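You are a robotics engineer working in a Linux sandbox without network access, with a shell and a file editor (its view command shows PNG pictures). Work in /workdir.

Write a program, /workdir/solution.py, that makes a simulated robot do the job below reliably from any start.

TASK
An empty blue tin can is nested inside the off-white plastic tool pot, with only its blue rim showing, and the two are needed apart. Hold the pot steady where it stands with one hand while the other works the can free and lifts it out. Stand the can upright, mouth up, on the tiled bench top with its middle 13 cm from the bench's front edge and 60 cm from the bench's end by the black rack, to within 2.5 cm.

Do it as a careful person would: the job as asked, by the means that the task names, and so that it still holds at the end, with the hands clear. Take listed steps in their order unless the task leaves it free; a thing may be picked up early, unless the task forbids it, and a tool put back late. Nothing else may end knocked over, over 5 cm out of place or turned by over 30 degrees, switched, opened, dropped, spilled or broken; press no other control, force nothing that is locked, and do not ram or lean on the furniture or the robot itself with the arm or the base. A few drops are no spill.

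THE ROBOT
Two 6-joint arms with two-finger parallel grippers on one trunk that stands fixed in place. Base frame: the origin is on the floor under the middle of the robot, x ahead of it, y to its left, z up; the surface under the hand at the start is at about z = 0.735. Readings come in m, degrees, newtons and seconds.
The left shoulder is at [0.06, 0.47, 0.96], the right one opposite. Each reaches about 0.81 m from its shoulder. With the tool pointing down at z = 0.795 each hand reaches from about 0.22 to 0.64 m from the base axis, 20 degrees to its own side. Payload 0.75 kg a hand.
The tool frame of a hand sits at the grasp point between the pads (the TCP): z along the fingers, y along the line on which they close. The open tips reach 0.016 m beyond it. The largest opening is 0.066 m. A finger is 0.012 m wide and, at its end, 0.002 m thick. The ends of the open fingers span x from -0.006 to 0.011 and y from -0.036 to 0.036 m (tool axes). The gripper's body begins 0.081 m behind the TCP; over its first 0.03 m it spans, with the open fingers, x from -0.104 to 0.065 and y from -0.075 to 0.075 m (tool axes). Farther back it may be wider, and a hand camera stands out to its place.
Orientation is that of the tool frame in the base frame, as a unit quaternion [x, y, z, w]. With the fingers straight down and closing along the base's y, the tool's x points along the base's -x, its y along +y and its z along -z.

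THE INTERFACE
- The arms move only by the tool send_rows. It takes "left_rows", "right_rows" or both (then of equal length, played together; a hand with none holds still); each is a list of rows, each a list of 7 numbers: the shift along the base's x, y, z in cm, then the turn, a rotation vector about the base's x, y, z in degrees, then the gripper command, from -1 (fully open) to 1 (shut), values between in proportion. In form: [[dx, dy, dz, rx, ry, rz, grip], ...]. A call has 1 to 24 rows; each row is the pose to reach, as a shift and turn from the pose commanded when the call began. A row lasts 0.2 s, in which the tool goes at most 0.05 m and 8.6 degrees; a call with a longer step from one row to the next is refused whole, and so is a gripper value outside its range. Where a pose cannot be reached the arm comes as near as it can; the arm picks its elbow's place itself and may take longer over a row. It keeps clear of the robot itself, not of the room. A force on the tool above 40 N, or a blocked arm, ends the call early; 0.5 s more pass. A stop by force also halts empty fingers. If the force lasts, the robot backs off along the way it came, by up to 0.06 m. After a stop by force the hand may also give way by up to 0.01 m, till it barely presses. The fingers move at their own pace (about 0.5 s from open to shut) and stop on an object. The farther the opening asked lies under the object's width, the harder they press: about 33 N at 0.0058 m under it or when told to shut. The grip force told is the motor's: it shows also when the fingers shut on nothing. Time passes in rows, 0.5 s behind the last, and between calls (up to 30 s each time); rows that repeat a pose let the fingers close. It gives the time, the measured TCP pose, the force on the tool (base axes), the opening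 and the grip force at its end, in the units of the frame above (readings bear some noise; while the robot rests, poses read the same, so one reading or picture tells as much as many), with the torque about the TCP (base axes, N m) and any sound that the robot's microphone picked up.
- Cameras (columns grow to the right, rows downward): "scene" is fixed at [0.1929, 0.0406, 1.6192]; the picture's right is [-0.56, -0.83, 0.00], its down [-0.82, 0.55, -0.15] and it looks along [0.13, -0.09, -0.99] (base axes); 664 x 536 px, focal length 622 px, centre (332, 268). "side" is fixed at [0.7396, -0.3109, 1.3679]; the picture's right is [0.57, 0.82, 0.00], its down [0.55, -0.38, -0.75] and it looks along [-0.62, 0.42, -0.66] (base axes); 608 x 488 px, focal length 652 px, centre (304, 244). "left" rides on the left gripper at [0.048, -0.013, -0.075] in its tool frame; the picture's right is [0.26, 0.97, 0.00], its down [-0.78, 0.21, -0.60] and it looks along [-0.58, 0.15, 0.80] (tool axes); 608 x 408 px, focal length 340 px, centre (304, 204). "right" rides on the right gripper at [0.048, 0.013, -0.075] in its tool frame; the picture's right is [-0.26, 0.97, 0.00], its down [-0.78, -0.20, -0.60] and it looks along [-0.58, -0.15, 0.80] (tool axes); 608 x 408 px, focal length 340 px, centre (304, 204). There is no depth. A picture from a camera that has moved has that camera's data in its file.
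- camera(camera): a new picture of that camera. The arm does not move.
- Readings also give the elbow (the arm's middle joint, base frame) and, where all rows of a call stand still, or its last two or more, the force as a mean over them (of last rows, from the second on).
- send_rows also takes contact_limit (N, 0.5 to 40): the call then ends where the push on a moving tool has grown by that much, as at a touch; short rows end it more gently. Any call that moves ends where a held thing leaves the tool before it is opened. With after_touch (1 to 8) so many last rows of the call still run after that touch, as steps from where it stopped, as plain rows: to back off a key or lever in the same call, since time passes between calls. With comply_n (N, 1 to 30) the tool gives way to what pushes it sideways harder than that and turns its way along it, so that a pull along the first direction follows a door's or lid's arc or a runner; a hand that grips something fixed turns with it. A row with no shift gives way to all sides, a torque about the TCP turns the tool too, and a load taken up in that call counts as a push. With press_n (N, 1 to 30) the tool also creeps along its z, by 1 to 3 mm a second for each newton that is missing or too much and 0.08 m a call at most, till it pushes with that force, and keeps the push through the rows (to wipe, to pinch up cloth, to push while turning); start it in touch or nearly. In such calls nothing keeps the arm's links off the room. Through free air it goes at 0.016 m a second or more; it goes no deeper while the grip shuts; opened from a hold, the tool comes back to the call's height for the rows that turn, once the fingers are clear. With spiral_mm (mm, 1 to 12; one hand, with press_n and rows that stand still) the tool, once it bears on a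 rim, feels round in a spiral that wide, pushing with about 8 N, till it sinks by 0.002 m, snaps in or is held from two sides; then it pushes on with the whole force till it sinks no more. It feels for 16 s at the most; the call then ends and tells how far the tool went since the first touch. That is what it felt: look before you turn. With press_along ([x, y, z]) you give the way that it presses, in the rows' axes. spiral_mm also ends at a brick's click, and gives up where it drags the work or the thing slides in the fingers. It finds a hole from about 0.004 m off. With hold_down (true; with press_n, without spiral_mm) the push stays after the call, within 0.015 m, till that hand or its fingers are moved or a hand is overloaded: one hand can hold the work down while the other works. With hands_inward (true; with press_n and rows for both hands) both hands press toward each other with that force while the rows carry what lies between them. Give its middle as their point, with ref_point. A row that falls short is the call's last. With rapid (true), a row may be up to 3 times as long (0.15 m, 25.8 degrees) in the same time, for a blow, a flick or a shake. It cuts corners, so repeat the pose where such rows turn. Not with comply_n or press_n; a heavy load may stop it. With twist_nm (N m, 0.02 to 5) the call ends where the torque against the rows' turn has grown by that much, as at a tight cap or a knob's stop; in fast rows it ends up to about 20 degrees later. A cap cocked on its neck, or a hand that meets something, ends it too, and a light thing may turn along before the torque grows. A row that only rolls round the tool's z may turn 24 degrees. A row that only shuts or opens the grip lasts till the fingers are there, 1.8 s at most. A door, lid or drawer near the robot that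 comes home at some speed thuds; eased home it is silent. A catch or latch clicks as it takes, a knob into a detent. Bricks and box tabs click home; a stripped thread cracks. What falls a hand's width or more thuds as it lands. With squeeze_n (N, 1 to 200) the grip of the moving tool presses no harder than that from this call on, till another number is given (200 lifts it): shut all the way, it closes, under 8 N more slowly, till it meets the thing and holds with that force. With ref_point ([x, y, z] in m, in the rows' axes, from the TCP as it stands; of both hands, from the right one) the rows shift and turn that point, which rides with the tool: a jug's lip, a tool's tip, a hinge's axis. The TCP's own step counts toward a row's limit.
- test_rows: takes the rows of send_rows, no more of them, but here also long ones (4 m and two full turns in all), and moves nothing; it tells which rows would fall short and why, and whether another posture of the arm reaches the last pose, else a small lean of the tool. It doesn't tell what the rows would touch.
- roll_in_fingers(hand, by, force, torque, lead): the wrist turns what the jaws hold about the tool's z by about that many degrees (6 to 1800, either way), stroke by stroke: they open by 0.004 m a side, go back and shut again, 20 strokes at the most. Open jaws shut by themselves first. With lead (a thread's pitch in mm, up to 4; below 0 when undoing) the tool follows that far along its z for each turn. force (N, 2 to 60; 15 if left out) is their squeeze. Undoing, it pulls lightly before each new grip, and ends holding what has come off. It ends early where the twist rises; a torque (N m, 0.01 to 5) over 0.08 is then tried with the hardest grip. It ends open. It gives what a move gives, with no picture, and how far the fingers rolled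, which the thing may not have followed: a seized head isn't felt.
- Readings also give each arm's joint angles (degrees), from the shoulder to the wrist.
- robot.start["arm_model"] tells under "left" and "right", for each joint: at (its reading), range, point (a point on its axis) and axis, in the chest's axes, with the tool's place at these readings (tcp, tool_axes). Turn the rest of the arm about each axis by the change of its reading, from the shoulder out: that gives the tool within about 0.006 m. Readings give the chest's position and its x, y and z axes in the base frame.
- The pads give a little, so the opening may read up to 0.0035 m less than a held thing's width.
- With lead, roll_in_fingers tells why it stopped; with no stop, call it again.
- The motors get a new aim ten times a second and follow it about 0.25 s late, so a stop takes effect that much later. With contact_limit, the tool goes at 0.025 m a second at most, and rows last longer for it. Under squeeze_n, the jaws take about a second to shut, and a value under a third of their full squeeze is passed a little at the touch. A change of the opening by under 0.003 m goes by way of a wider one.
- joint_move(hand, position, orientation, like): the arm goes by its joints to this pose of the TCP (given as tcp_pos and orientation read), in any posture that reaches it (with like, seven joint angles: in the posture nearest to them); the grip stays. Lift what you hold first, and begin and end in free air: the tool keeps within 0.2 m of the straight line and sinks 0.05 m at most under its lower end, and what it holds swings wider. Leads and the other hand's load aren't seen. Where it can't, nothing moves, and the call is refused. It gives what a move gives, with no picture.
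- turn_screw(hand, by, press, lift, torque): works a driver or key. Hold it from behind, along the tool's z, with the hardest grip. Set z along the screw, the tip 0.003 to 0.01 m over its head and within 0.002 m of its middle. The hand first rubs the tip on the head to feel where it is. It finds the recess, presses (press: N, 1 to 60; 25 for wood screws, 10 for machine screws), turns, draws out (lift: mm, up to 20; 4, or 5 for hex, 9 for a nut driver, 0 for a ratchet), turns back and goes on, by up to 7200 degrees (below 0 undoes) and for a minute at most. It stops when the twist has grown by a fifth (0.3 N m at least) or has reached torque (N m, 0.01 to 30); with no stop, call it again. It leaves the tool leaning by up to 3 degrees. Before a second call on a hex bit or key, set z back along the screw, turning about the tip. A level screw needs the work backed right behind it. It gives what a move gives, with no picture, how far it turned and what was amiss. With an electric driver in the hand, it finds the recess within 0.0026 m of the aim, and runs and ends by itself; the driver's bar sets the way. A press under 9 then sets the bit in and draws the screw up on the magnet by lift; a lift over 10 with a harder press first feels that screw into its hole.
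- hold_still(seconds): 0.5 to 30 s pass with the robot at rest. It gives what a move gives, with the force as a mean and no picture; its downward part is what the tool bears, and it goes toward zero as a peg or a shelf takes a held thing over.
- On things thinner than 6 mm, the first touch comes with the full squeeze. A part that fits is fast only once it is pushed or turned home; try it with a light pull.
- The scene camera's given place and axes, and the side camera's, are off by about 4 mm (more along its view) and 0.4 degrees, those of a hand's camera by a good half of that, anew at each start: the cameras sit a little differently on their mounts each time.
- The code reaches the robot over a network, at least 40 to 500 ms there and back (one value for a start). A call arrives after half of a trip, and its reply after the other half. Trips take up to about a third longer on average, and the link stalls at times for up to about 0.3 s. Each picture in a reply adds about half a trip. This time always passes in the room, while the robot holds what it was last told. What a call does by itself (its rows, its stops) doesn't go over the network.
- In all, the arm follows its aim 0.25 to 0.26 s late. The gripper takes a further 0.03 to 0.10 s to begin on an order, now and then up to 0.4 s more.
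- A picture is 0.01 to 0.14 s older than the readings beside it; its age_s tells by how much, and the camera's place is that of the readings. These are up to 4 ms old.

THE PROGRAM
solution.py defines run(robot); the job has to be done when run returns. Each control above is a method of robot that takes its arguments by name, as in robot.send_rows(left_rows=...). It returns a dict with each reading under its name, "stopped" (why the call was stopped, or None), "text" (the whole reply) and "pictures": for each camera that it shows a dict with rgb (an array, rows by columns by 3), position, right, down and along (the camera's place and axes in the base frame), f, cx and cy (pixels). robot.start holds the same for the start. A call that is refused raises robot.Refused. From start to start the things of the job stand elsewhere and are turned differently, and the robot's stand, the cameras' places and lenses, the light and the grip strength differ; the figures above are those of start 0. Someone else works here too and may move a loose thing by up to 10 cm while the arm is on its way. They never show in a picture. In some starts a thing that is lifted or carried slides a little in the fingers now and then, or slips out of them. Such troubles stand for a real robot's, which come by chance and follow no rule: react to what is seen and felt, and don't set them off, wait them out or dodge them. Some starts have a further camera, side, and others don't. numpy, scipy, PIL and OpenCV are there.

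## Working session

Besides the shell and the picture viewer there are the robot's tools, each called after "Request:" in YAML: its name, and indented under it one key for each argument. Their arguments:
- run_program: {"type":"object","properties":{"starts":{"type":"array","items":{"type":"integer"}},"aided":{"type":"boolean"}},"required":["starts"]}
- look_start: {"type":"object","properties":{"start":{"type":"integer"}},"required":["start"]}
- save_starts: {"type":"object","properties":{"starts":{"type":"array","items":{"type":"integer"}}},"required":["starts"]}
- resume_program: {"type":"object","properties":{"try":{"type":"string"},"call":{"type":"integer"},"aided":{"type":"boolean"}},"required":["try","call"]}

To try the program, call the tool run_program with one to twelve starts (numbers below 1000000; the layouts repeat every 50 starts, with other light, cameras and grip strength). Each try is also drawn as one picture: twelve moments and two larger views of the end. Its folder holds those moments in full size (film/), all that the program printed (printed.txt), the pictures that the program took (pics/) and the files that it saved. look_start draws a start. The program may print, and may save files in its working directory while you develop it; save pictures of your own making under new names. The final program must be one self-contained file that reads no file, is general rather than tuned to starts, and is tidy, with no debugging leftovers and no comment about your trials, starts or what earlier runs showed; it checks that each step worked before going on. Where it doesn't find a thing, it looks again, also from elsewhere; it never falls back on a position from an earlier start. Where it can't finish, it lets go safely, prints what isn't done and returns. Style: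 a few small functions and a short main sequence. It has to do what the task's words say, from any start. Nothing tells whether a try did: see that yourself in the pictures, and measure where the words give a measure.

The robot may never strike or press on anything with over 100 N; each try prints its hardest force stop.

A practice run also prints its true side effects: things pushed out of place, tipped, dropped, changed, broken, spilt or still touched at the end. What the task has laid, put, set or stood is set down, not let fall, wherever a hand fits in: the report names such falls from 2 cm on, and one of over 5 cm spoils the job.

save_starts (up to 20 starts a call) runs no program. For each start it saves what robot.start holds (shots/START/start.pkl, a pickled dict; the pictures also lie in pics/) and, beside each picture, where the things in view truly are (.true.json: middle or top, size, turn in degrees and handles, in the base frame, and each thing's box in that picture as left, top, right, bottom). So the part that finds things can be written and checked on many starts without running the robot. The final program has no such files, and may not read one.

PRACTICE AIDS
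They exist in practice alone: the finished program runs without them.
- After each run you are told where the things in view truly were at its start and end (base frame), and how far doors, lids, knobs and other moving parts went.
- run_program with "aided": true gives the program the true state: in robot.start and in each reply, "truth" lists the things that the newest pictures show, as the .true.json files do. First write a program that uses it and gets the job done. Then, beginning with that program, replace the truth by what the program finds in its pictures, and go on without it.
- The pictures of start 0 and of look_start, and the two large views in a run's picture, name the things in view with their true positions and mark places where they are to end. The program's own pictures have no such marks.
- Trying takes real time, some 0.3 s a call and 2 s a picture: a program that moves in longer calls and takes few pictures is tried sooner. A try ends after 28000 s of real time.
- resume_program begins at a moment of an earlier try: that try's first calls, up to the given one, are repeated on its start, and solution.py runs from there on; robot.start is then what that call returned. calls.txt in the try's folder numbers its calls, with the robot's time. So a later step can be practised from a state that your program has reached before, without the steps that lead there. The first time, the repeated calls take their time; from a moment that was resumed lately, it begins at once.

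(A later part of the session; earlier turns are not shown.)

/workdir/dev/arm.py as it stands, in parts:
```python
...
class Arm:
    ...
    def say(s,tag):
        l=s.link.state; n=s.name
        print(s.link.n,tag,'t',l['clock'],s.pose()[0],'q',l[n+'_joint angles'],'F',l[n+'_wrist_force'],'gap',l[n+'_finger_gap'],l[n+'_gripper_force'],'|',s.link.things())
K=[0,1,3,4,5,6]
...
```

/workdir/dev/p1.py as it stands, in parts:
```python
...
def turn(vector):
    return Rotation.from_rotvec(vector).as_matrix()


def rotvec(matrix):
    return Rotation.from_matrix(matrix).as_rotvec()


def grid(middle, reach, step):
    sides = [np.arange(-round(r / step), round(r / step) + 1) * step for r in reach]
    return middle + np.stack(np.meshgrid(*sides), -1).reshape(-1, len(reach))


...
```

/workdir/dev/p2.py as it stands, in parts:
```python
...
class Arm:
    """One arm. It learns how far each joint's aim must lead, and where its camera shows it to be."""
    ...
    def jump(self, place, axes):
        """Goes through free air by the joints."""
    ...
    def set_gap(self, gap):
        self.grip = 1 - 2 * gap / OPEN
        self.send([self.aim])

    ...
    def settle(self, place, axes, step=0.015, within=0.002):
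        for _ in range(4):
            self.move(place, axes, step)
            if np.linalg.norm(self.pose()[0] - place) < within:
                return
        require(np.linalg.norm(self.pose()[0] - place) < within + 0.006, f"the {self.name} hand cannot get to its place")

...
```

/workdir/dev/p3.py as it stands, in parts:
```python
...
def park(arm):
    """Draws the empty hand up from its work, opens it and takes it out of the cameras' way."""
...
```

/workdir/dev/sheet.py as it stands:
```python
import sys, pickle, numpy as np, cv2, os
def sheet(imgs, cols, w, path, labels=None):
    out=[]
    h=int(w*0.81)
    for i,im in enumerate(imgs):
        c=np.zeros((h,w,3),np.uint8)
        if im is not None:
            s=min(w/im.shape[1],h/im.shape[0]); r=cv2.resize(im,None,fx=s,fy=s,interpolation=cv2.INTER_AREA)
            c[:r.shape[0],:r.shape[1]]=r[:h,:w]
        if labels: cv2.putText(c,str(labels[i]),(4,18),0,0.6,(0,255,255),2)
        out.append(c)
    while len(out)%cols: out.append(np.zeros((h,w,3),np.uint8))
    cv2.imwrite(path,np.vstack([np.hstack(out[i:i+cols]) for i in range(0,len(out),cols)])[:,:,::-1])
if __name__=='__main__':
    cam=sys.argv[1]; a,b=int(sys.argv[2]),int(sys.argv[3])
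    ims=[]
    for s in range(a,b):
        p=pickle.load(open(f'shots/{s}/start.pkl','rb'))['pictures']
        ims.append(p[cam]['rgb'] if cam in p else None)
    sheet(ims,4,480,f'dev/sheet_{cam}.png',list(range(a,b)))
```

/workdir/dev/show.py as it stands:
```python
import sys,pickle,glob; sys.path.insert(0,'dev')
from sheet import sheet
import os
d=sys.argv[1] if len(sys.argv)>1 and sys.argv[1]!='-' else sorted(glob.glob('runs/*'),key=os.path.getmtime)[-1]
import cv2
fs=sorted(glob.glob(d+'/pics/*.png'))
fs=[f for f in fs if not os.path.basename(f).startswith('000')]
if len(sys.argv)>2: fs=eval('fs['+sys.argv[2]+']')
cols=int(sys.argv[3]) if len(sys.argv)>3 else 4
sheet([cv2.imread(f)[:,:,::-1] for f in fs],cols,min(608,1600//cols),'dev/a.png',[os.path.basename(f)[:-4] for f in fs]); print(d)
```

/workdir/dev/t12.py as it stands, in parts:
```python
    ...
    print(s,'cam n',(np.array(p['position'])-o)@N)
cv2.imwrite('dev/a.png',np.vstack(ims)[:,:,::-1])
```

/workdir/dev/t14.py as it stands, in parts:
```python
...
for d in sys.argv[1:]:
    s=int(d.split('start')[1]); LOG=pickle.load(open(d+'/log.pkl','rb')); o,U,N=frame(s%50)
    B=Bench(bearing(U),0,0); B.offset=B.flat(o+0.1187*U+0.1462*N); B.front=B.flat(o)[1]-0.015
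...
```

```bash
cd /workdir && cat > dev/pr.py <<'E'
import sys,re,glob,os
d=sys.argv[1]; a=int(sys.argv[2]) if len(sys.argv)>2 else 0; b=int(sys.argv[3]) if len(sys.argv)>3 else 10000
if not os.path.exists(d): d=sorted(glob.glob(f'runs/*_start{d}'))[-1]
n=0
for l in open(d+'/printed.txt'):
    m=re.match(r'\s*(\d+) t',l)
    if m: n=int(m.group(1))
    if not a<=n<=b: continue
    if l.startswith('     mouth') and 'None' not in l and not ('0.86  ]' in l or '0.845 ]' in l): continue
    l=re.sub(r'\s+',' ',l.strip()).replace('[ ','[').replace(' ]',']').replace('0.0 t','0 t').replace('.0 t',' t').replace(', ',' ')
    l=re.sub(r'(?<![\d])0\.(?=\d)','.',l)
    print(l[:200])
E
python3 dev/pr.py 33
```

```text
1 t2 R jump [.34 -.4701 1.09] err [1.9 .4 -2.5] q [.1 -14.2 0. 100. 0. 94.6 89.4] lean 0
2 t4 L jump [.34 .4699 1.09] err [1. -.8 -2.3] q [.1 -14.5 0. 100.3 .1 94.3 89.6] lean 0
4 t6 L jump [.4016 .3446 1.165] err [-5.3 3.4 1.7] q [16.6 -2.2 0. 72.4 6.2 101.9 141.5] lean 10
5 t6 L look True q .95 7707 twist [-4.9 1.9 .9] shift [3.2 -.2 13.8]
6 t8 L jump [.34 .4699 1.09] err [0. -1.1 -1.8] q [.2 -14.4 0. 100.1 0. 94.9 90.6] lean 0
GOAL [.3619 .1437 .845]
mouth .0435 [.5335 .0642 .86] score .99
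mouth .031 [.5383 .0607 .845] score .92
9 t13 L jump [.4873 .1317 .9804] err [-.5 1.4 9.6] q [30.1 12.8 0. 111.1 107. 24. 59.9] lean 65
10 t13 L look True q .98 27707 twist [-5.9 3.2 4.4] shift [24. 25.3 15.3]
10 t13 L find pot [.5348 .0668 .859] score .99 moved [1.3 2.6 -1.]
11 t17 L move [.5055 .1096 .9144] err [-2.2 1.6 -7.2] [.5 .7 -.1] F [-10.9 10. 4.6] gap .066 | pot [.526 .059 .798] y-45 t0; can [.53 .056 .794] y-45 t0;
12 t18 L move [.5055 .1096 .9144] err [-.9 .1 0.] [.2 .1 -.1] F [.8 -.5 -7.4] gap .066 | pot [.526 .059 .798] y-45 t0; can [.53 .056 .794] y-45 t0;
13 t18 L look True q 1.00 25730 twist [-5. 3.4 5.6] shift [27.3 22.2 16.3]
13 t18 L find pot [.5345 .0653 .8616] score .99 moved [-.3 -1.5 2.6]
14 t21 L move [.5052 .108 .892] err [-1. 3.1 -.7] [.1 .3 .1] F [3.2 -3.2 7.1] gap .066 | pot [.526 .059 .798] y-45 t0; can [.53 .056 .794] y-45 t0;
15 t22 L move [.5052 .108 .892] err [-.6 -0. -.9] [.1 .1 -.1] F [-10.8 9.4 2.4] gap .066 | pot [.526 .059 .798] y-45 t0; can [.53 .056 .794] y-45 t0;
16 t22 L look True q 1.00 25571 twist [-4.8 3.1 5.9] shift [29. 23.7 15.4]
16 t22 L find pot [.5347 .0655 .8608] score .97 moved [.2 .2 -.8]
17 t24 L set_gap .0 at [.5061 .1088 .8899] F [-6.7 6.7 3.1] gap .0 | pot [.526 .059 .798] y-45 t0; can [.53 .056 .794] y-45 t0;
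18 t26 L move [.5054 .1083 .8792] err [1.4 -0. 1.2] [.1 0. .4] F [-5.8 4.7 7.] gap .0 | pot [.526 .059 .798] y-45 t0; can [.53 .056 .794] y-45 t0;
19 t27 L move [.5054 .1083 .8712] err [0. -1.3 2.9] [-.3 -.3 -.2] F [-4.2 2.7 9.4] gap .0 | pot [.526 .059 .798] y-45 t0; can [.53 .056 .794] y-45 t0;
20 t29 L move [.5054 .1083 .8672] err [.6 -1.8 7.] [-.8 -.6 -.1] F [-5.2 2.4 11.2] gap .0 | pot [.527 .059 .798] y-45 t0; can [.53 .055 .794] y-45 t0;
21 t31 R jump [.5344 .0496 .9807] err [-.7 -4.1 .4] q [42.9 55.7 0. 24.6 18.3 61.9 151.8] lean 42
22 t31 R look True q .99 25484 twist [1.2 2.8 .2] shift [11. 3.1 .7]
22 t31 R find can [.539 .063 .8446] score .92 moved [-.4 1. -1.2]
23 t36 R move [.539 .063 .8846] err [-3.3 -2.8 -11.1] [-.8 1.1 -.3] F [-8.9 -9.3 2.1] gap .066 | pot [.527 .059 .798] y-45 t0; can [.531 .055 .794] y-45 t0;
24 t37 R move [.539 .063 .8846] err [-.2 2.3 4.4] [.2 -0. -.2] F [18.5 16.9 -1.2] gap .066 | pot [.527 .059 .798] y-45 t0; can [.531 .055 .794] y-45 t0;
25 t38 R move [.539 .063 .8846] err [.9 -.1 1.2] [0. -.1 .1] F [22.7 21.3 -.8] gap .066 | pot [.527 .059 .798] y-45 t0; can [.531 .055 .794] y-45 t0;
26 t38 R look True q .99 23390 twist [1.4 2.9 -.7] shift [12. 2.2 .3]
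26 t38 R find can [.5385 .0617 .8474] score .92 moved [-.6 -1.3 2.8]
27 t40 R set_gap .02 at [.542 .0616 .886] F [14.2 13.2 -3.9] gap .0198 | pot [.527 .058 .798] y-45 t0; can [.531 .055 .794] y-45 t0;
28 t42 R move [.5385 .0617 .8474] err [1.7 1.9 5.3] [.5 -.6 0.] F [12.6 12.1 10.8] gap .0195 | pot [.527 .058 .798] y-45 t0; can [.531 .055 .794] y-45 t0;
29 t43 R move [.5385 .0617 .8474] err [1.6 2. 5.2] [.5 -.9 -.1] F [18.6 18.6 11.8] gap .0198 | pot [.527 .058 .798] y-45 t0; can [.531 .055 .794] y-45 t0;
30 t45 R move [.5385 .0617 .8474] err [.8 1.6 5.] [.2 -1. .3] F [-5.3 -4.9 10.5] gap .0201 | pot [.527 .058 .798] y-45 t0; can [.531 .055 .794] y-45 t0;
31 t46 R move [.5385 .0617 .8474] err [-.3 1.1 4.5] [-.1 -.9 .5] F [-17.4 -15.1 9.6] gap .0198 | pot [.527 .058 .798] y-45 t0; can [.531 .055 .794] y-45 t0;
32 t52 R set_gap .066 at [.5369 .0666 .8579] F [2.5 4.7 .5] gap .0558 | pot [.528 .058 .798] y-45 t0; can [.532 .063 .794] y-35 t0;
33 t54 R move [.5344 .0669 .8699] err [.1 -5.2 -9.8] [1.3 -1.4 -.3] F [25.5 22.7 -3.6] gap .0561 | pot [.528 .057 .798] y-45 t0; can [.531 .057 .796] y-36 t2;
34 t55 R move [.5344 .0669 .8699] err [-1.7 -8.6 -9.9] [-1.7 .4 -.5] F [-18. -21.4 2.2] gap .0561 | pot [.528 .057 .798] y-45 t0; can [.528 .053 .795] y-36 t1;
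35 t58 R move [.5344 .0669 .8699] err [-5.2 -.6 -8.1] [-.2 -.3 3.] F [-17.9 -20.3 1.3] gap .0561 | pot [.526 .056 .798] y-48 t1; can [.525 .062 .798] y-32 t1;
36 t59 R move [.5344 .0669 .8699] err [-4.9 2.1 -3.8] [-.3 .2 .2] F [5.8 2.8 -8.1] gap .0561 | pot [.526 .056 .798] y-48 t1; can [.524 .063 .801] y-35 t2;
37 t63 R move [.5344 .0669 .9979] err [1. -11.1 6.4] [.8 -1.6 -2.3] F [17.5 16.7 .3] gap .066 | pot [.527 .056 .798] y-48 t0; can [.527 .05 .794] y-36 t0;
Setback: the can slipped back
38 t65 R jump [.34 -.4701 1.09] err [27.2 -3.1 42.3] q [.3 -7.6 0. 84.8 -1.4 104.1 94.4] lean 0
39 t67 L move [.506 .1065 .8861] err [1. -.7 -1.1] [.2 -.4 -.1] F [12.1 -9. -10.2] gap .0 | pot [.527 .056 .798] y-48 t0; can [.527 .05 .794] y-36 t0;
40 t70 L move [.475 .1517 .9585] err [-.8 -1.2 4.2] [-.3 -.6 -.3] F [13.8 -8.6 -7.9] gap .0 | pot [.527 .056 .798] y-48 t0; can [.527 .05 .794] y-36 t0;
41 t71 L set_gap .066 at [.4734 .1517 .9608] F [10.4 -6.3 -8.4] gap .066 | pot [.527 .056 .798] y-48 t0; can [.527 .05 .794] y-36 t0;
42 t74 L jump [.34 .4699 1.09] err [.3 -.1 -4.2] q [.3 -14.4 0. 100.6 -.3 94.4 90.3] lean 0
mouth .0435 [.534 .0605 .86] score .99
mouth .031 [.536 .0552 .845] score .92
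45 t79 L jump [.488 .1282 .9804] err [1.9 -.7 12.5] q [30.4 13.5 0. 109.9 107.6 24.2 59.6] lean 65
46 t79 L look True q .97 27467 twist [-5.8 3.2 4.4] shift [23.6 24.6 15.1]
46 t79 L find pot [.5353 .0624 .8584] score .99 moved [1.3 1.9 -1.6]
47 t83 L move [.5062 .1052 .9138] err [-1.9 -.4 -3.6] [.4 .5 -.2] F [-11. 10.9 4.8] gap .066 | pot [.527 .056 .798] y-48 t0; can [.527 .05 .794] y-36 t0;
48 t85 L move [.5062 .1052 .9138] err [1. -2.3 1.1] [-.4 -.2 .2] F [-1.4 .2 -6.4] gap .066 | pot [.527 .056 .798] y-48 t0; can [.527 .05 .794] y-36 t0;
49 t86 L move [.5062 .1052 .9138] err [.1 -.4 .2] [-0. 0. -.6] F [13.4 -10.8 -9.] gap .066 | pot [.527 .056 .798] y-48 t0; can [.527 .05 .794] y-36 t0;
50 t86 L look True q .99 25591 twist [-4.8 3.5 5.7] shift [27. 21.6 16.9]
50 t86 L find pot [.5347 .0611 .8618] score .99 moved [-.6 -1.2 3.4]
51 t88 L move [.5056 .104 .8922] err [-.7 .1 .3] [.4 -.3 -.2] F [2.9 -2.7 5.2] gap .066 | pot [.527 .056 .798] y-48 t0; can [.527 .05 .794] y-36 t0;
52 t88 L look True q 1.00 25762 twist [-4.9 3. 5.9] shift [28.4 23.8 15.]
52 t88 L find pot [.5347 .0621 .8605] score .96 moved [-0. .9 -1.4]
53 t90 L set_gap .0 at [.5061 .1067 .8901] F [3.3 -3. 4.9] gap .0 | pot [.527 .056 .798] y-48 t0; can [.527 .05 .794] y-36 t0;
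54 t92 L move [.5056 .105 .8789] err [-.2 .3 -1.6] [-.3 .7 0.] F [-11.8 8.8 6.2] gap .0 | pot [.527 .056 .798] y-48 t0; can [.527 .05 .794] y-36 t0;
55 t93 L move [.5056 .105 .8709] err [1.8 -.7 3.5] [-.7 -.2 .2] F [-10.1 8.4 8.4] gap .0 | pot [.527 .056 .798] y-48 t0; can [.528 .05 .794] y-36 t0;
56 t95 L move [.5056 .105 .8669] err [2.1 -1. 7.4] [-.9 -.3 .4] F [-.5 -.3 10.3] gap .0 | pot [.527 .056 .798] y-48 t0; can [.528 .05 .794] y-36 t0;
57 t97 R jump [.532 .0451 .981] err [-2.3 -5.6 7.6] q [43.2 59.2 0. 14.9 15.3 70.4 156.2] lean 39
58 t97 R look True q .99 26225 twist [1.2 2.9 .4] shift [10.2 1.6 -.9]
58 t97 R find can [.5364 .0577 .8435] score .91 moved [-.4 .9 -2.]
59 t101 R move [.5364 .0577 .8835] err [1.4 4.5 -18.1] [-1.9 3.3 -1.5] F [15.4 14. 1.4] gap .066 | pot [.527 .056 .798] y-48 t0; can [.528 .05 .794] y-36 t0;
60 t103 R move [.5364 .0577 .8835] err [-1.6 1.9 -20.2] [-.9 .5 .7] F [24.6 27.5 1.6] gap .066 | pot [.527 .055 .798] y-49 t0; can [.528 .05 .794] y-36 t0;
61 t104 R move [.5364 .0577 .8835] err [-2. -2.2 -17.3] [-.6 2.5 -1.6] F [25. 27.6 -4.2] gap .0657 | pot [.527 .055 .798] y-49 t0; can [.527 .05 .794] y-37 t0;
61 t104 R move [.5364 .0577 .8835] err [-2. -2.2 -17.3] [-.6 2.5 -1.6] F [25. 27.6 -4.2] gap .0657 | pot [.527 .055 .798] y-49 t0; can [.527 .05 .794] y-37 t0;
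Setback: row 2 steps farther than a row can; nothing moved
62 t106 R set_gap .02 at [.5362 .0522 .8659] F [3.6 4.2 -6.8] gap .0201 | pot [.527 .055 .798] y-49 t0; can [.527 .05 .794] y-37 t0;
62 t106 R move [.5362 .0522 .8779] err [0. 0. -12.] [0. 0. 0.] F [3.6 4.2 -6.8] gap .0201 | pot [.527 .055 .798] y-49 t0; can [.527 .05 .794] y-37 t0;
Setback: row 1 steps farther than a row can; nothing moved
62 t106 R move [.5362 .0522 .8779] err [0. 0. -12.] [0. 0. 0.] F [3.6 4.2 -6.8] gap .0201 | pot [.527 .055 .798] y-49 t0; can [.527 .05 .794] y-37 t0;
Setback: row 1 steps farther than a row can; nothing moved
62 t106 R move [.5362 .0522 .8779] err [0. 0. -12.] [0. 0. 0.] F [3.6 4.2 -6.8] gap .0201 | pot [.527 .055 .798] y-49 t0; can [.527 .05 .794] y-37 t0;
Setback: row 1 steps farther than a row can; nothing moved
62 t106 R move [.5362 .0522 .8779] err [0. 0. -12.] [0. 0. 0.] F [3.6 4.2 -6.8] gap .0201 | pot [.527 .055 .798] y-49 t0; can [.527 .05 .794] y-37 t0;
Setback: row 1 steps farther than a row can; nothing moved
62 t106 R move [.5362 .0522 .8779] err [0. 0. -12.] [0. 0. 0.] F [3.6 4.2 -6.8] gap .0201 | pot [.527 .055 .798] y-49 t0; can [.527 .05 .794] y-37 t0;
Traceback (most recent call last):
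File "<frozen runpy>" line 203 in _run_module_as_main
File "<frozen runpy>" line 88 in _run_code
File "solution.py" line 642 in run
try: _run(Spy(robot))
~~~~^^^^^^^^^^^^
File "solution.py" line 605 in run
clear_away(left right)
~~~~~~~~~~^^^^^^^^^^^^^
File "solution.py" line 569 in clear_away
park(right)
~~~~^^^^^^^
File "solution.py" line 406 in park
arm.move(place + .012 * UP axes step=.006)
~~~~~~~~^^^^^^^^^^^^^^^^^^^^^^^^^^^^^^^^^^^^^^
File "solution.py" line 627 in g
r = f(self *a **k); return r
File "solution.py" line 340 in move
self.send(aims[1:] + aims[-1:] * 2)
~~~~~~~~~^^^^^^^^^^^^^^^^^^^^^^^^^^
File "solution.py" line 316 in send
self.reply = self.robot.send_rows(**{f"{self.name}_rows": rows})
~~~~~~~~~~~~~~~~~~~~^^^^^^^^^^^^^^^^^^^^^^^^^^^^^^^
File "solution.py" line 617 in call
r = getattr(s._r name)(**k); LOG.append((name k r)); s.n += 1
~~~~~~~~~~~~^^
Refused: row 1 steps farther than a row can; nothing moved
```

```bash
cd /workdir && python3 dev/pr.py 3 6 60; grep Setback runs/014_start3/printed.txt
```

```text
6 t9 L jump [.34 .47 1.09] err [.1 -1.4 -1.] q [.2 -14.6 0. 100.1 .2 94.8 90.6] lean 0
GOAL [.3893 .1051 .845]
mouth .0435 [.6106 -.1343 .86] score .98
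mouth .031 [.6144 -.1377 .845] score .83
9 t14 L jump [.5417 -.0902 .9804] err [.4 4.4 -1.2] q [54.3 50. 0. 47.9 -47.2 27.2 -126.1] lean 65
10 t14 L look True q .97 26980 twist [-2.7 -.1 -2.] shift [-14.8 -11.4 10.2]
10 t14 L find pot [.6089 -.134 .8598] score .89 moved [-1.6 .4 -.2]
11 t18 L move [.5653 -.106 .9152] err [-1.6 4. -14.4] [-.4 0. -1.6] F [-2.2 .7 5.1] gap .066 | pot [.613 -.132 .798] y-45 t0; can [.617 -.136 .794] y-45 t0;
12 t19 L move [.5653 -.106 .9152] err [-1.9 .9 -8.3] [-1.8 -.1 -1.9] F [5.9 -6.3 -7.7] gap .066 | pot [.613 -.132 .798] y-45 t0; can [.617 -.136 .794] y-45 t0;
13 t21 L move [.5653 -.106 .9152] err [-.9 .1 -0.] [-1.9 -1.1 -1.8] F [5.9 -8.8 -7.7] gap .066 | pot [.613 -.132 .798] y-45 t0; can [.617 -.136 .794] y-45 t0;
14 t21 L look True q .98 27776 twist [-2.6 -.2 -1.9] shift [-14. -10.6 9.8]
14 t21 L find pot [.6104 -.1316 .8607] score .90 moved [1.5 2.3 .9]
15 t23 L move [.5668 -.1037 .8911] err [-.3 -.3 7.6] [-3.3 -1.7 -3.9] F [10.5 -17.5 -6.7] gap .066 | pot [.613 -.132 .798] y-45 t0; can [.617 -.136 .794] y-45 t0;
16 t25 L move [.5668 -.1037 .8911] err [-2.2 3. -4.9] [-2.2 -.7 -3.7] F [3.1 -5. 2.1] gap .066 | pot [.613 -.132 .798] y-45 t0; can [.617 -.136 .794] y-45 t0;
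17 t27 L move [.5668 -.1037 .8911] err [-1.1 -.1 .6] [-2.6 -1.1 -3.4] F [-5.5 11.7 5.1] gap .066 | pot [.613 -.132 .798] y-45 t0; can [.617 -.136 .794] y-45 t0;
18 t27 L look True q .99 25740 twist [-2.6 .5 -2.4] shift [-15.3 -11.7 9.7]
18 t27 L find pot [.6094 -.1328 .8614] score .94 moved [-1. -1.2 .7]
19 t29 L set_gap .0 at [.5641 -.1051 .8922] F [-6.9 13.1 5.9] gap .0 | pot [.613 -.132 .798] y-45 t0; can [.617 -.136 .794] y-45 t0;
20 t30 L move [.5658 -.1048 .8798] err [-1.3 2.5 -.2] [-3.5 -.9 -5.3] F [8.9 -16. -12.2] gap .0 | pot [.613 -.132 .798] y-45 t0; can [.617 -.136 .794] y-45 t0;
21 t32 L move [.5658 -.1048 .8798] err [-2.7 2.5 .2] [-3.6 -.9 -5.2] F [8.1 -13.8 -13.] gap .0 | pot [.613 -.132 .798] y-45 t0; can [.617 -.136 .794] y-45 t0;
22 t34 L move [.5658 -.1048 .8798] err [-2. 3.4 .6] [-2.8 -1.3 -5.3] F [8.9 -13.7 -12.5] gap .0 | pot [.613 -.132 .798] y-45 t0; can [.617 -.136 .794] y-45 t0;
23 t35 L move [.5658 -.1048 .8798] err [-2.1 2.9 1.1] [-2.6 -1.5 -5.9] F [-2. .7 -6.2] gap .0 | pot [.613 -.132 .798] y-45 t0; can [.617 -.136 .794] y-45 t0;
24 t37 L move [.5658 -.1048 .8718] err [-2. 2.7 4.] [-4.3 -1.4 -6.8] F [2.7 -8.2 1.2] gap .0 | pot [.613 -.132 .798] y-45 t0; can [.617 -.136 .794] y-45 t0;
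25 t39 L move [.5658 -.1048 .8678] err [-2.5 2.2 7.7] [-4.4 -1.1 -7.8] F [5.9 -11.3 -.9] gap .0 | pot [.613 -.132 .798] y-45 t0; can [.617 -.136 .794] y-45 t0;
26 t41 R jump [.6081 -.1425 .9847] err [-2.4 -3.2 2.] q [27.9 49.4 0. 29. 9.3 79.8 156.6] lean 24
27 t41 R look True q .99 22023 twist [-1.3 -2.6 1.7] shift [-1.9 2.5 -.1]
27 t41 R find can [.6137 -.1381 .8458] score .95 moved [.5 -1.9 -.6]
28 t45 R move [.6137 -.1381 .8858] err [-2.3 -2.2 -8.3] [-.6 .8 -.5] F [7. 4.7 6.2] gap .066 | pot [.613 -.132 .798] y-45 t0; can [.617 -.136 .794] y-45 t0;
29 t47 R move [.6137 -.1381 .8858] err [2.8 .4 2.4] [.3 -.3 -.3] F [27.7 16. 1.2] gap .066 | pot [.613 -.132 .798] y-45 t0; can [.617 -.136 .794] y-45 t0;
30 t48 R move [.6137 -.1381 .8858] err [-.7 1.7 -1.1] [-0. .2 -.1] F [32.3 16.7 -.6] gap .066 | pot [.613 -.132 .798] y-45 t0; can [.617 -.136 .794] y-45 t0;
31 t49 R move [.6137 -.1381 .8858] err [-1.4 -1.4 -2.9] [-.3 .7 -.3] F [35.1 18.6 .3] gap .066 | pot [.613 -.132 .798] y-45 t0; can [.617 -.136 .794] y-45 t0;
32 t49 R look True q .99 18771 twist [-2.2 -2.3 2.3] shift [-.8 6.5 -.1]
32 t49 R find can [.6153 -.1345 .8485] score .96 moved [1.6 3.6 2.6]
33 t51 R set_gap .02 at [.6129 -.1358 .8822] F [-12.9 -6.3 -2.9] gap .0263 | pot [.613 -.132 .798] y-45 t0; can [.617 -.136 .794] y-45 t0;
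Setback: the right arm was stopped: stopped in row 1 (right hand): the force on the tool passed its limit at 40 N (the readings are from after the stop); the commanded pose is now the measured one
34 t53 R move [.6129 -.1358 .8942] err [-.3 .1 -3.2] [-.2 .1 .2] F [-6.2 -3. -8.2] gap .0203 | pot [.613 -.132 .798] y-45 t0; can [.617 -.136 .794] y-45 t0;
35 t56 R move [.5988 -.1538 .9976] err [-.7 0. -2.5] [-.3 .1 .1] F [-3.5 -1.6 -10.2] gap .0203 | pot [.613 -.132 .798] y-45 t0; can [.617 -.136 .794] y-45 t0;
36 t57 R set_gap .066 at [.5977 -.1539 1.0008] F [-6.5 -3.4 -2.1] gap .0598 | pot [.613 -.132 .798] y-45 t0; can [.617 -.136 .794] y-45 t0;
Setback: the right arm was stopped: stopped in row 1 (right hand): the force on the tool passed its limit at 40 N (the readings are from after the stop); the commanded pose is now the measured one
37 t58 R move [.5977 -.1539 .855] err [-.6 -.2 139.5] [-.3 .3 -0.] F [-24.8 -11.9 -9.7] gap .0658 | pot [.613 -.132 .798] y-45 t0; can [.617 -.136 .794] y-45 t0;
Setback: the right arm was stopped: stopped in row 4 (right hand): the force on the tool passed its limit at 40 N (the readings are from after the stop); the commanded pose is now the measured one
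38 t61 R jump [.34 -.47 1.09] err [.6 1.5 3.9] q [0. -15.2 0. 99.8 .5 94.5 90.1] lean 0
39 t62 L move [.5633 -.1026 .8875] err [1.8 -3. 16.2] [-.6 -1.3 -.4] F [5.5 -6.4 -9.6] gap .0 | pot [.613 -.132 .798] y-45 t0; can [.617 -.136 .794] y-45 t0;
40 t65 L move [.5216 -.0655 .9575] err [-1.2 -3.4 9.8] [-.9 -.6 -1.] F [12.2 -14.4 -9.9] gap .0 | pot [.613 -.132 .798] y-45 t0; can [.617 -.136 .794] y-45 t0;
41 t66 L set_gap .066 at [.5199 -.0691 .9675] F [9.3 -10. -9.3] gap .066 | pot [.613 -.132 .798] y-45 t0; can [.617 -.136 .794] y-45 t0;
42 t69 L jump [.34 .47 1.09] err [-2.2 3.7 -6.8] q [0. -14.3 0. 101. -1. 94.8 91.] lean 0
mouth .0435 [.6106 -.1343 .86] score .98
mouth .031 [.6143 -.1377 .845] score .83
45 t75 L jump [.5417 -.0902 .9804] err [.1 7.1 -9.9] q [54.4 50.2 0. 48.9 -48.9 27.6 -123.7] lean 65
46 t75 L look True q .98 26690 twist [-2.6 -.3 -1.8] shift [-13.5 -10.4 9.3]
46 t75 L find pot [.6109 -.1322 .8596] score .91 moved [.3 2.2 -.4]
47 t79 L move [.5673 -.1042 .915] err [-3.2 8.4 -26.6] [.7 1.1 -.8] F [-8.8 12.6 6.6] gap .066 | pot [.613 -.132 .798] y-45 t0; can [.617 -.136 .794] y-45 t0;
48 t81 L move [.5673 -.1042 .915] err [-.5 .4 -5.1] [-1.6 -.5 -1.9] F [-3.3 4.7 -5.] gap .066 | pot [.613 -.132 .798] y-45 t0; can [.617 -.136 .794] y-45 t0;
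49 t82 L move [.5673 -.1042 .915] err [-.6 .5 -.8] [-1.6 -1. -1.7] F [6.6 -8.8 -7.7] gap .066 | pot [.613 -.132 .798] y-45 t0; can [.617 -.136 .794] y-45 t0;
50 t82 L look True q .99 27761 twist [-2.6 -.2 -1.9] shift [-13.7 -10.4 10.]
50 t82 L find pot [.6103 -.1317 .8607] score .92 moved [-.6 .5 1.1]
51 t84 L move [.5667 -.1037 .8911] err [1.3 1.7 7.8] [-3.6 -1.4 -3.1] F [10.2 -18.7 -9.4] gap .066 | pot [.613 -.132 .798] y-45 t0; can [.617 -.136 .794] y-45 t0;
52 t86 L move [.5667 -.1037 .8911] err [-2.2 1.2 -1.3] [-3.3 -.9 -3.6] F [.9 -1.1 3.] gap .066 | pot [.613 -.132 .798] y-45 t0; can [.617 -.136 .794] y-45 t0;
53 t87 L move [.5667 -.1037 .8911] err [-3. 1.4 -3.7] [-2. -.9 -4.] F [-11.9 20.9 8.7] gap .066 | pot [.613 -.132 .798] y-45 t0; can [.617 -.136 .794] y-45 t0;
54 t89 L move [.5667 -.1037 .8911] err [-1.3 1.5 .8] [-2.5 -1.1 -3.6] F [.1 1.1 -6.2] gap .066 | pot [.613 -.132 .798] y-45 t0; can [.617 -.136 .794] y-45 t0;
55 t89 L look True q .99 25893 twist [-2.6 .5 -2.4] shift [-14.9 -12.2 10.2]
55 t89 L find pot [.6095 -.1328 .8615] score .95 moved [-.8 -1.1 .8]
56 t92 L set_gap .0 at [.5648 -.1046 .8944] F [-3.7 5.8 -4.] gap .0 | pot [.613 -.132 .798] y-45 t0; can [.617 -.136 .794] y-45 t0;
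57 t93 L move [.5659 -.1048 .8799] err [-.8 1.5 7.8] [-3.9 -1.6 -4.9] F [8.7 -17. -10.9] gap .0 | pot [.613 -.132 .798] y-45 t0; can [.617 -.136 .794] y-45 t0;
58 t95 L move [.5659 -.1048 .8799] err [-.5 2.6 .5] [-3.3 -.8 -5.5] F [-1.3 -2.7 3.1] gap .0 | pot [.613 -.132 .798] y-45 t0; can [.617 -.136 .794] y-45 t0;
59 t96 L move [.5659 -.1048 .8799] err [-1.4 4.2 -4.] [-3.3 -.6 -5.1] F [9.4 -17.1 -13.6] gap .0 | pot [.613 -.132 .798] y-45 t0; can [.617 -.136 .794] y-45 t0;
60 t98 L move [.5659 -.1048 .8799] err [-2.6 .7 2.2] [-3.5 -1.1 -5.3] F [3.8 -6.4 -8.5] gap .0 | pot [.613 -.132 .798] y-45 t0; can [.617 -.136 .794] y-45 t0;
Setback: the right arm was stopped: stopped in row 1 (right hand): the force on the tool passed its limit at 40 N (the readings are from after the stop); the commanded pose is now the measured one
Setback: the right arm was stopped: stopped in row 1 (right hand): the force on the tool passed its limit at 40 N (the readings are from after the stop); the commanded pose is now the measured one
Setback: the right arm was stopped: stopped in row 4 (right hand): the force on the tool passed its limit at 40 N (the readings are from after the stop); the commanded pose is now the measured one
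Setback: the right arm was stopped: stopped in row 3 (right hand): the force on the tool passed its limit at 40 N (the readings are from after the stop); the commanded pose is now the measured one
Setback: the right arm was stopped: stopped in row 3 (right hand): the force on the tool passed its limit at 40 N (the readings are from after the stop); the commanded pose is now the measured one
Setback: the right arm was stopped: stopped in row 5 (right hand): the force on the tool passed its limit at 40 N (the readings are from after the stop); the commanded pose is now the measured one
```

```bash
cd /workdir && ls runs/014_start33/film && cat > dev/f1.py <<'E'
import pickle,glob,numpy as np
import matplotlib; matplotlib.use('Agg'); import matplotlib.pyplot as plt
fig,ax=plt.subplots(1,2,figsize=(14,6))
for d in sorted(glob.glob('runs/01[34]_*')):
    L=pickle.load(open(d+'/log.pkl','rb'))
    for i,h in enumerate(('left','right')):
        P=[(r[h+'_joint angles'][3],np.linalg.norm(r[h+'_wrist_force'])) for n,k,r in L if n=='send_rows' and h+'_rows' in k]
        P=np.array(P); ax[i].plot(P[:,0],P[:,1],'.',label=d[5:])
ax[0].legend(); ax[0].grid(); ax[1].grid(); plt.savefig('dev/a.png',dpi=90)
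E
python3 dev/f1.py
```

```text
00_0s.png
01_8s.png
02_9s.png
03_22s.png
04_35s.png
05_52s.png
06_57s.png
07_70s.png
08_75s.png
09_88s.png
10_93s.png
11_106s.pngTraceback (most recent call last):
  File "/workdir/dev/f1.py", line 2, in <module>
    import matplotlib; matplotlib.use('Agg'); import matplotlib.pyplot as plt
    ^^^^^^^^^^^^^^^^^
ModuleNotFoundError: No module named 'matplotlib'
```

```bash
cd /workdir && cat > dev/f1.py <<'E'
import pickle,glob,sys,numpy as np
edges=[0,20,25,30,35,40,45,50,55,60,70,80,100]
print('       ',edges)
for d in sorted(glob.glob(sys.argv[1] if len(sys.argv)>1 else 'runs/01[34]_*')):
    L=pickle.load(open(d+'/log.pkl','rb'))
    for i,h in enumerate(('left','right')):
        P=np.array([(r[h+'_joint angles'][3],np.linalg.norm(r[h+'_wrist_force'])) for n,k,r in L if n=='send_rows' and h+'_rows' in k])
        if not len(P): continue
        print('%-12s'%d[5:],h[0],' '.join('%3.0f'%P[(P[:,0]>=a)&(P[:,0]<b),1].max() if ((P[:,0]>=a)&(P[:,0]<b)).any() else '  .' for a,b in zip(edges,edges[1:])))
E
python3 dev/f1.py; python3 - <<'E'
import pickle,numpy as np
s=pickle.load(open('/workdir/shots/0/start.pkl','rb')); m=s['arm_model']['right']
for k,v in m.items(): print(k,np.round(np.array(v),3).tolist())
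E
python3 -c "
from PIL import Image
a=Image.open('/workdir/runs/014_start33/film/05_52s.png'); print(a.size); b=Image.open('/workdir/runs/014_start33/film/04_35s.png')
c=Image.new('RGB',(a.width*2,a.height)); c.paste(b,(0,0)); c.paste(a,(a.width,0)); c.save('/workdir/dev/a.png')"
```

```text
        [0, 20, 25, 30, 35, 40, 45, 50, 55, 60, 70, 80, 100]
013_start0   l   .   .   .   .   .   .   .   .   .   .   .  21
013_start0   r   .   .   .  34   .   .   .  35   .   5  11  13
014_start0   l   .   .   .   .   .   .   .   .   .   .   .  20
014_start0   r   .   .   .   .   .   .  30  24  28   .  12  21
014_start1   l   .   .   .   .   .   .   .   .   .   .   .   .
014_start1   r   .   .   .   .   .   .  36  32   .   8  13  21
014_start3   l   .   .   .  34  26  24   .   .   .  22   .   .
014_start3   r   .   .  10  29  28  40   .   .   .   .   .   .
014_start32  l   .   .   .   .  27  31   .   .   .  24   .   .
014_start32  r   .   .   .  29  38  34   .  10  30  32   .   .
014_start33  l   .   .   .   .   .   .   .   .   .   .   .   .
014_start33  r   .   .  21  24  37  31  28  34   .   .   .   .
014_start46  l   .   .   .   .   .   .   .   .   .   .   .   .
014_start46  r   .   .   .   .  39  34  35   .   .  22   7   .
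at [43.12, 18.95, 0.0, 85.2, 0.06, 76.5, 43.03]
range [[-175.0, 175.0], [-104.0, 70.0], [0.0, 0.0], [2.0, 178.0], [-175.0, 175.0], [-105.0, 126.0], [-175.0, 175.0]]
point [[0.06, -0.47, -0.048], [0.06, -0.47, 0.0], [0.06, -0.47, 0.0], [0.172, -0.365, 0.264], [0.314, -0.232, 0.216], [0.385, -0.166, 0.191], [0.384, -0.167, 0.086]]
axis [[0.0, 0.0, 1.0], [-0.684, 0.73, 0.0], [0.0, 0.0, 0.0], [-0.684, 0.73, 0.0], [0.708, 0.663, -0.245], [-0.683, 0.73, 0.001], [-0.009, -0.007, -1.0]]
(640, 400)Traceback (most recent call last):
    return bound(*args, **kwds)
numpy._core._exceptions._UFuncOutputCastingError: Cannot cast ufunc 'multiply' output from dtype('float64') to dtype('bool') with casting rule 'same_kind'

During handling of the above exception, another exception occurred:

Traceback (most recent call last):
  File "<stdin>", line 3, in <module>
numpy._core._exceptions._UFuncOutputCastingError: Cannot cast ufunc 'multiply' output from dtype('float64') to dtype('bool') with casting rule 'same_kind'
```

View /workdir/dev/a.png

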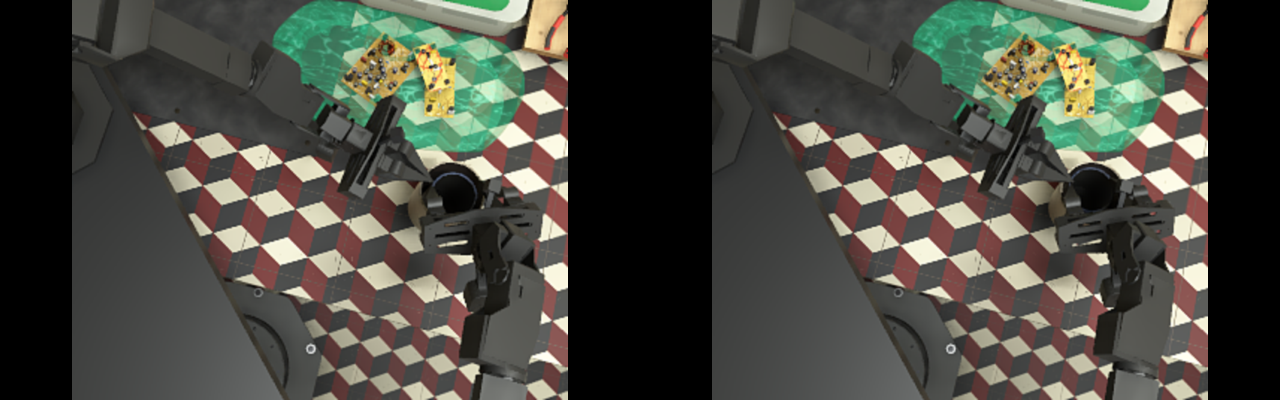

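```bash
cd /workdir && cat > dev/e20.py <<'E'

def run(robot):
    right, left = Arm(robot, "right"), Arm(robot, "left")
    park(left)
    p = robot.start["pictures"]["side"]
    r, d, a = (np.array(p[k]) for k in ("right", "down", "along"))
    place = np.array(p["position"]) + 0.3 * a + 0.07 * r
    for i, (x, y) in enumerate(((np.cross(a, r), a), (np.cross(-a, r), -a), (-a, np.cross(r, -a)), (a, np.cross(r, a)))):
        axes = turn(rotvec(np.column_stack([x, y, r])))
        try:
            right.jump(place, axes)
            right.settle(place, axes)
            right.set_gap(0.045)
            robot.camera(camera="side")
        except Exception as e: print(e)
E
cat dev/p1.py dev/p2.py dev/p3.py dev/e20.py dev/debug.py > solution.py
```

```text
(no output)
```

Request:
run_program:
  starts: [0]
  aided: true

```text
start 0: the program ran to its end; ended at 35 s after 20 calls; force stops 0; side effects: none; picture: runs/015_start0/film.png
truly, at the start (base frame, m): white tool pot middle [0.438, -0.099, 0.798], turned -45.0 degrees; blue tool can middle [0.442, -0.103, 0.794], turned -45.0 degrees; tiled bench top top [0.813, -0.389, 0.735], turned -45.0 degrees; green carrier bag middle [0.581, 0.209, 0.762]; brown scrap board middle [0.58, 0.24, 0.746], turned -70.0 degrees; yellow scrap board middle [0.651, 0.195, 0.758], turned -13.0 degrees; key scrap board middle [0.651, 0.163, 0.746], turned -35.0 degrees
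truly, at the end (base frame, m): white tool pot middle [0.438, -0.099, 0.798], turned -45.0 degrees; blue tool can middle [0.442, -0.103, 0.794], turned -45.0 degrees; white woven sack middle [0.621, 0.6, 0.846], turned -45.0 degrees
7   1.0901] err [-0.2 -1.6 -2.4] q [  0.4 -14.4   0.  100.2  -0.1  94.9  89.7] lean 0
  2 t5 R jump [ 0.5947 -0.1259  1.1687] err [-4.1 -0.1  0.3] q [ 23.4  19.9   0.   80.1 -74.9 -33.   30.3] lean 90
  3 t7 R move [ 0.5947 -0.1259  1.1687] err [ 0.5 -0.  -6.6] [-0.8  0.6 -0.2] F [-17.2  -5.7  -3. ] gap 0.066 | pot [0.438, -0.099, 0.798] y-45.0 t0; can [0.442, -0.103, 0.794] y-45.0 t0;
  4 t8 R move [ 0.5947 -0.1259  1.1687] err [ 0.4 -0.3 -0.5] [0.4 0.4 0.3] F [ 0.7  1.3 -5.9] gap 0.066 | pot [0.438, -0.099, 0.798] y-45.0 t0; can [0.442, -0.103, 0.794] y-45.0 t0;
  5 t9 R set_gap 0.045 at [ 0.5951 -0.1264  1.1694] F [ 2.9  1.2 -4.7] gap 0.045 | pot [0.438, -0.099, 0.798] y-45.0 t0; can [0.442, -0.103, 0.794] y-45.0 t0;
  7 t14 R jump [ 0.5947 -0.1259  1.1687] err [-5.1  0.9  9.8] q [ 23.4  19.8   0.   79.  104.8  33.6  30.7] lean 90
  8 t16 R move [ 0.5947 -0.1259  1.1687] err [-0.1  0.2 -1. ] [ 0.2  0.  -0.1] F [-14.1  -3.6  -0.5] gap 0.045 | pot [0.438, -0.099, 0.798] y-45.0 t0; can [0.442, -0.103, 0.794] y-45.0 t0;
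  9 t17 R set_gap 0.045 at [ 0.5947 -0.1257  1.1678] F [-12.8  -4.1  -1. ] gap 0.045 | pot [0.438, -0.099, 0.798] y-45.0 t0; can [0.442, -0.103, 0.794] y-45.0 t0;
 11 t22 R jump [ 0.5947 -0.1259  1.1687] err [-4.7 -0.4  8.7] q [ 23.4  19.6   0.   79.6 -74.  -33.1 -60.1] lean 90
 12 t23 R move [ 0.5947 -0.1259  1.1687] err [ 0.8  0.9 -0.8] [-0.   0.  -0.3] F [-17.4  -5.5  -2.7] gap 0.045 | pot [0.438, -0.099, 0.798] y-45.0 t0; can [0.442, -0.103, 0.794] y-45.0 t0;
 13 t24 R set_gap 0.045 at [ 0.5956 -0.125   1.1681] F [-15.5  -5.7  -1.7] gap 0.045 | pot [0.438, -0.099, 0.798] y-45.0 t0; can [0.442, -0.103, 0.794] y-45.0 t0;
 15 t29 R jump [ 0.5947 -0.1259  1.1687] err [ 2.   0.1 -2.6] q [ 23.2  21.    0.   78.8 104.6  32.8 -59.2] lean 90
 16 t31 R move [ 0.5947 -0.1259  1.1687] err [ 1.5 -2.3 -5.1] [-0.2  0.6 -0.5] F [20.4 10.2  0.4] gap 0.045 | pot [0.438, -0.099, 0.798] y-45.0 t0; can [0.442, -0.103, 0.794] y-45.0 t0;
 17 t32 R move [ 0.5947 -0.1259  1.1687] err [-1.   0.4  1.7] [ 0.1 -0.4  0.4] F [ 1.1  0.7 -6.4] gap 0.045 | pot [0.438, -0.099, 0.798] y-45.0 t0; can [0.442, -0.103, 0.794] y-45.0 t0;
 18 t34 R move [ 0.5947 -0.1259  1.1687] err [ 1.4 -1.1  0.5] [ 0.  -0.  -0.7] F [20.5  6.9  0. ] gap 0.045 | pot [0.438, -0.099, 0.798] y-45.0 t0; can [0.442, -0.103, 0.794] y-45.0 t0;
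 19 t35 R set_gap 0.045 at [ 0.5959 -0.127   1.1693] F [19.4  7.3 -0.1] gap 0.045 | pot [0.438, -0.099, 0.798] y-45.0 t0; can [0.442, -0.103, 0.794] y-45.0 t0;
```

```bash
cd /workdir && python3 dev/show.py runs/015_start0 : 2
```

```text
runs/015_start0
```

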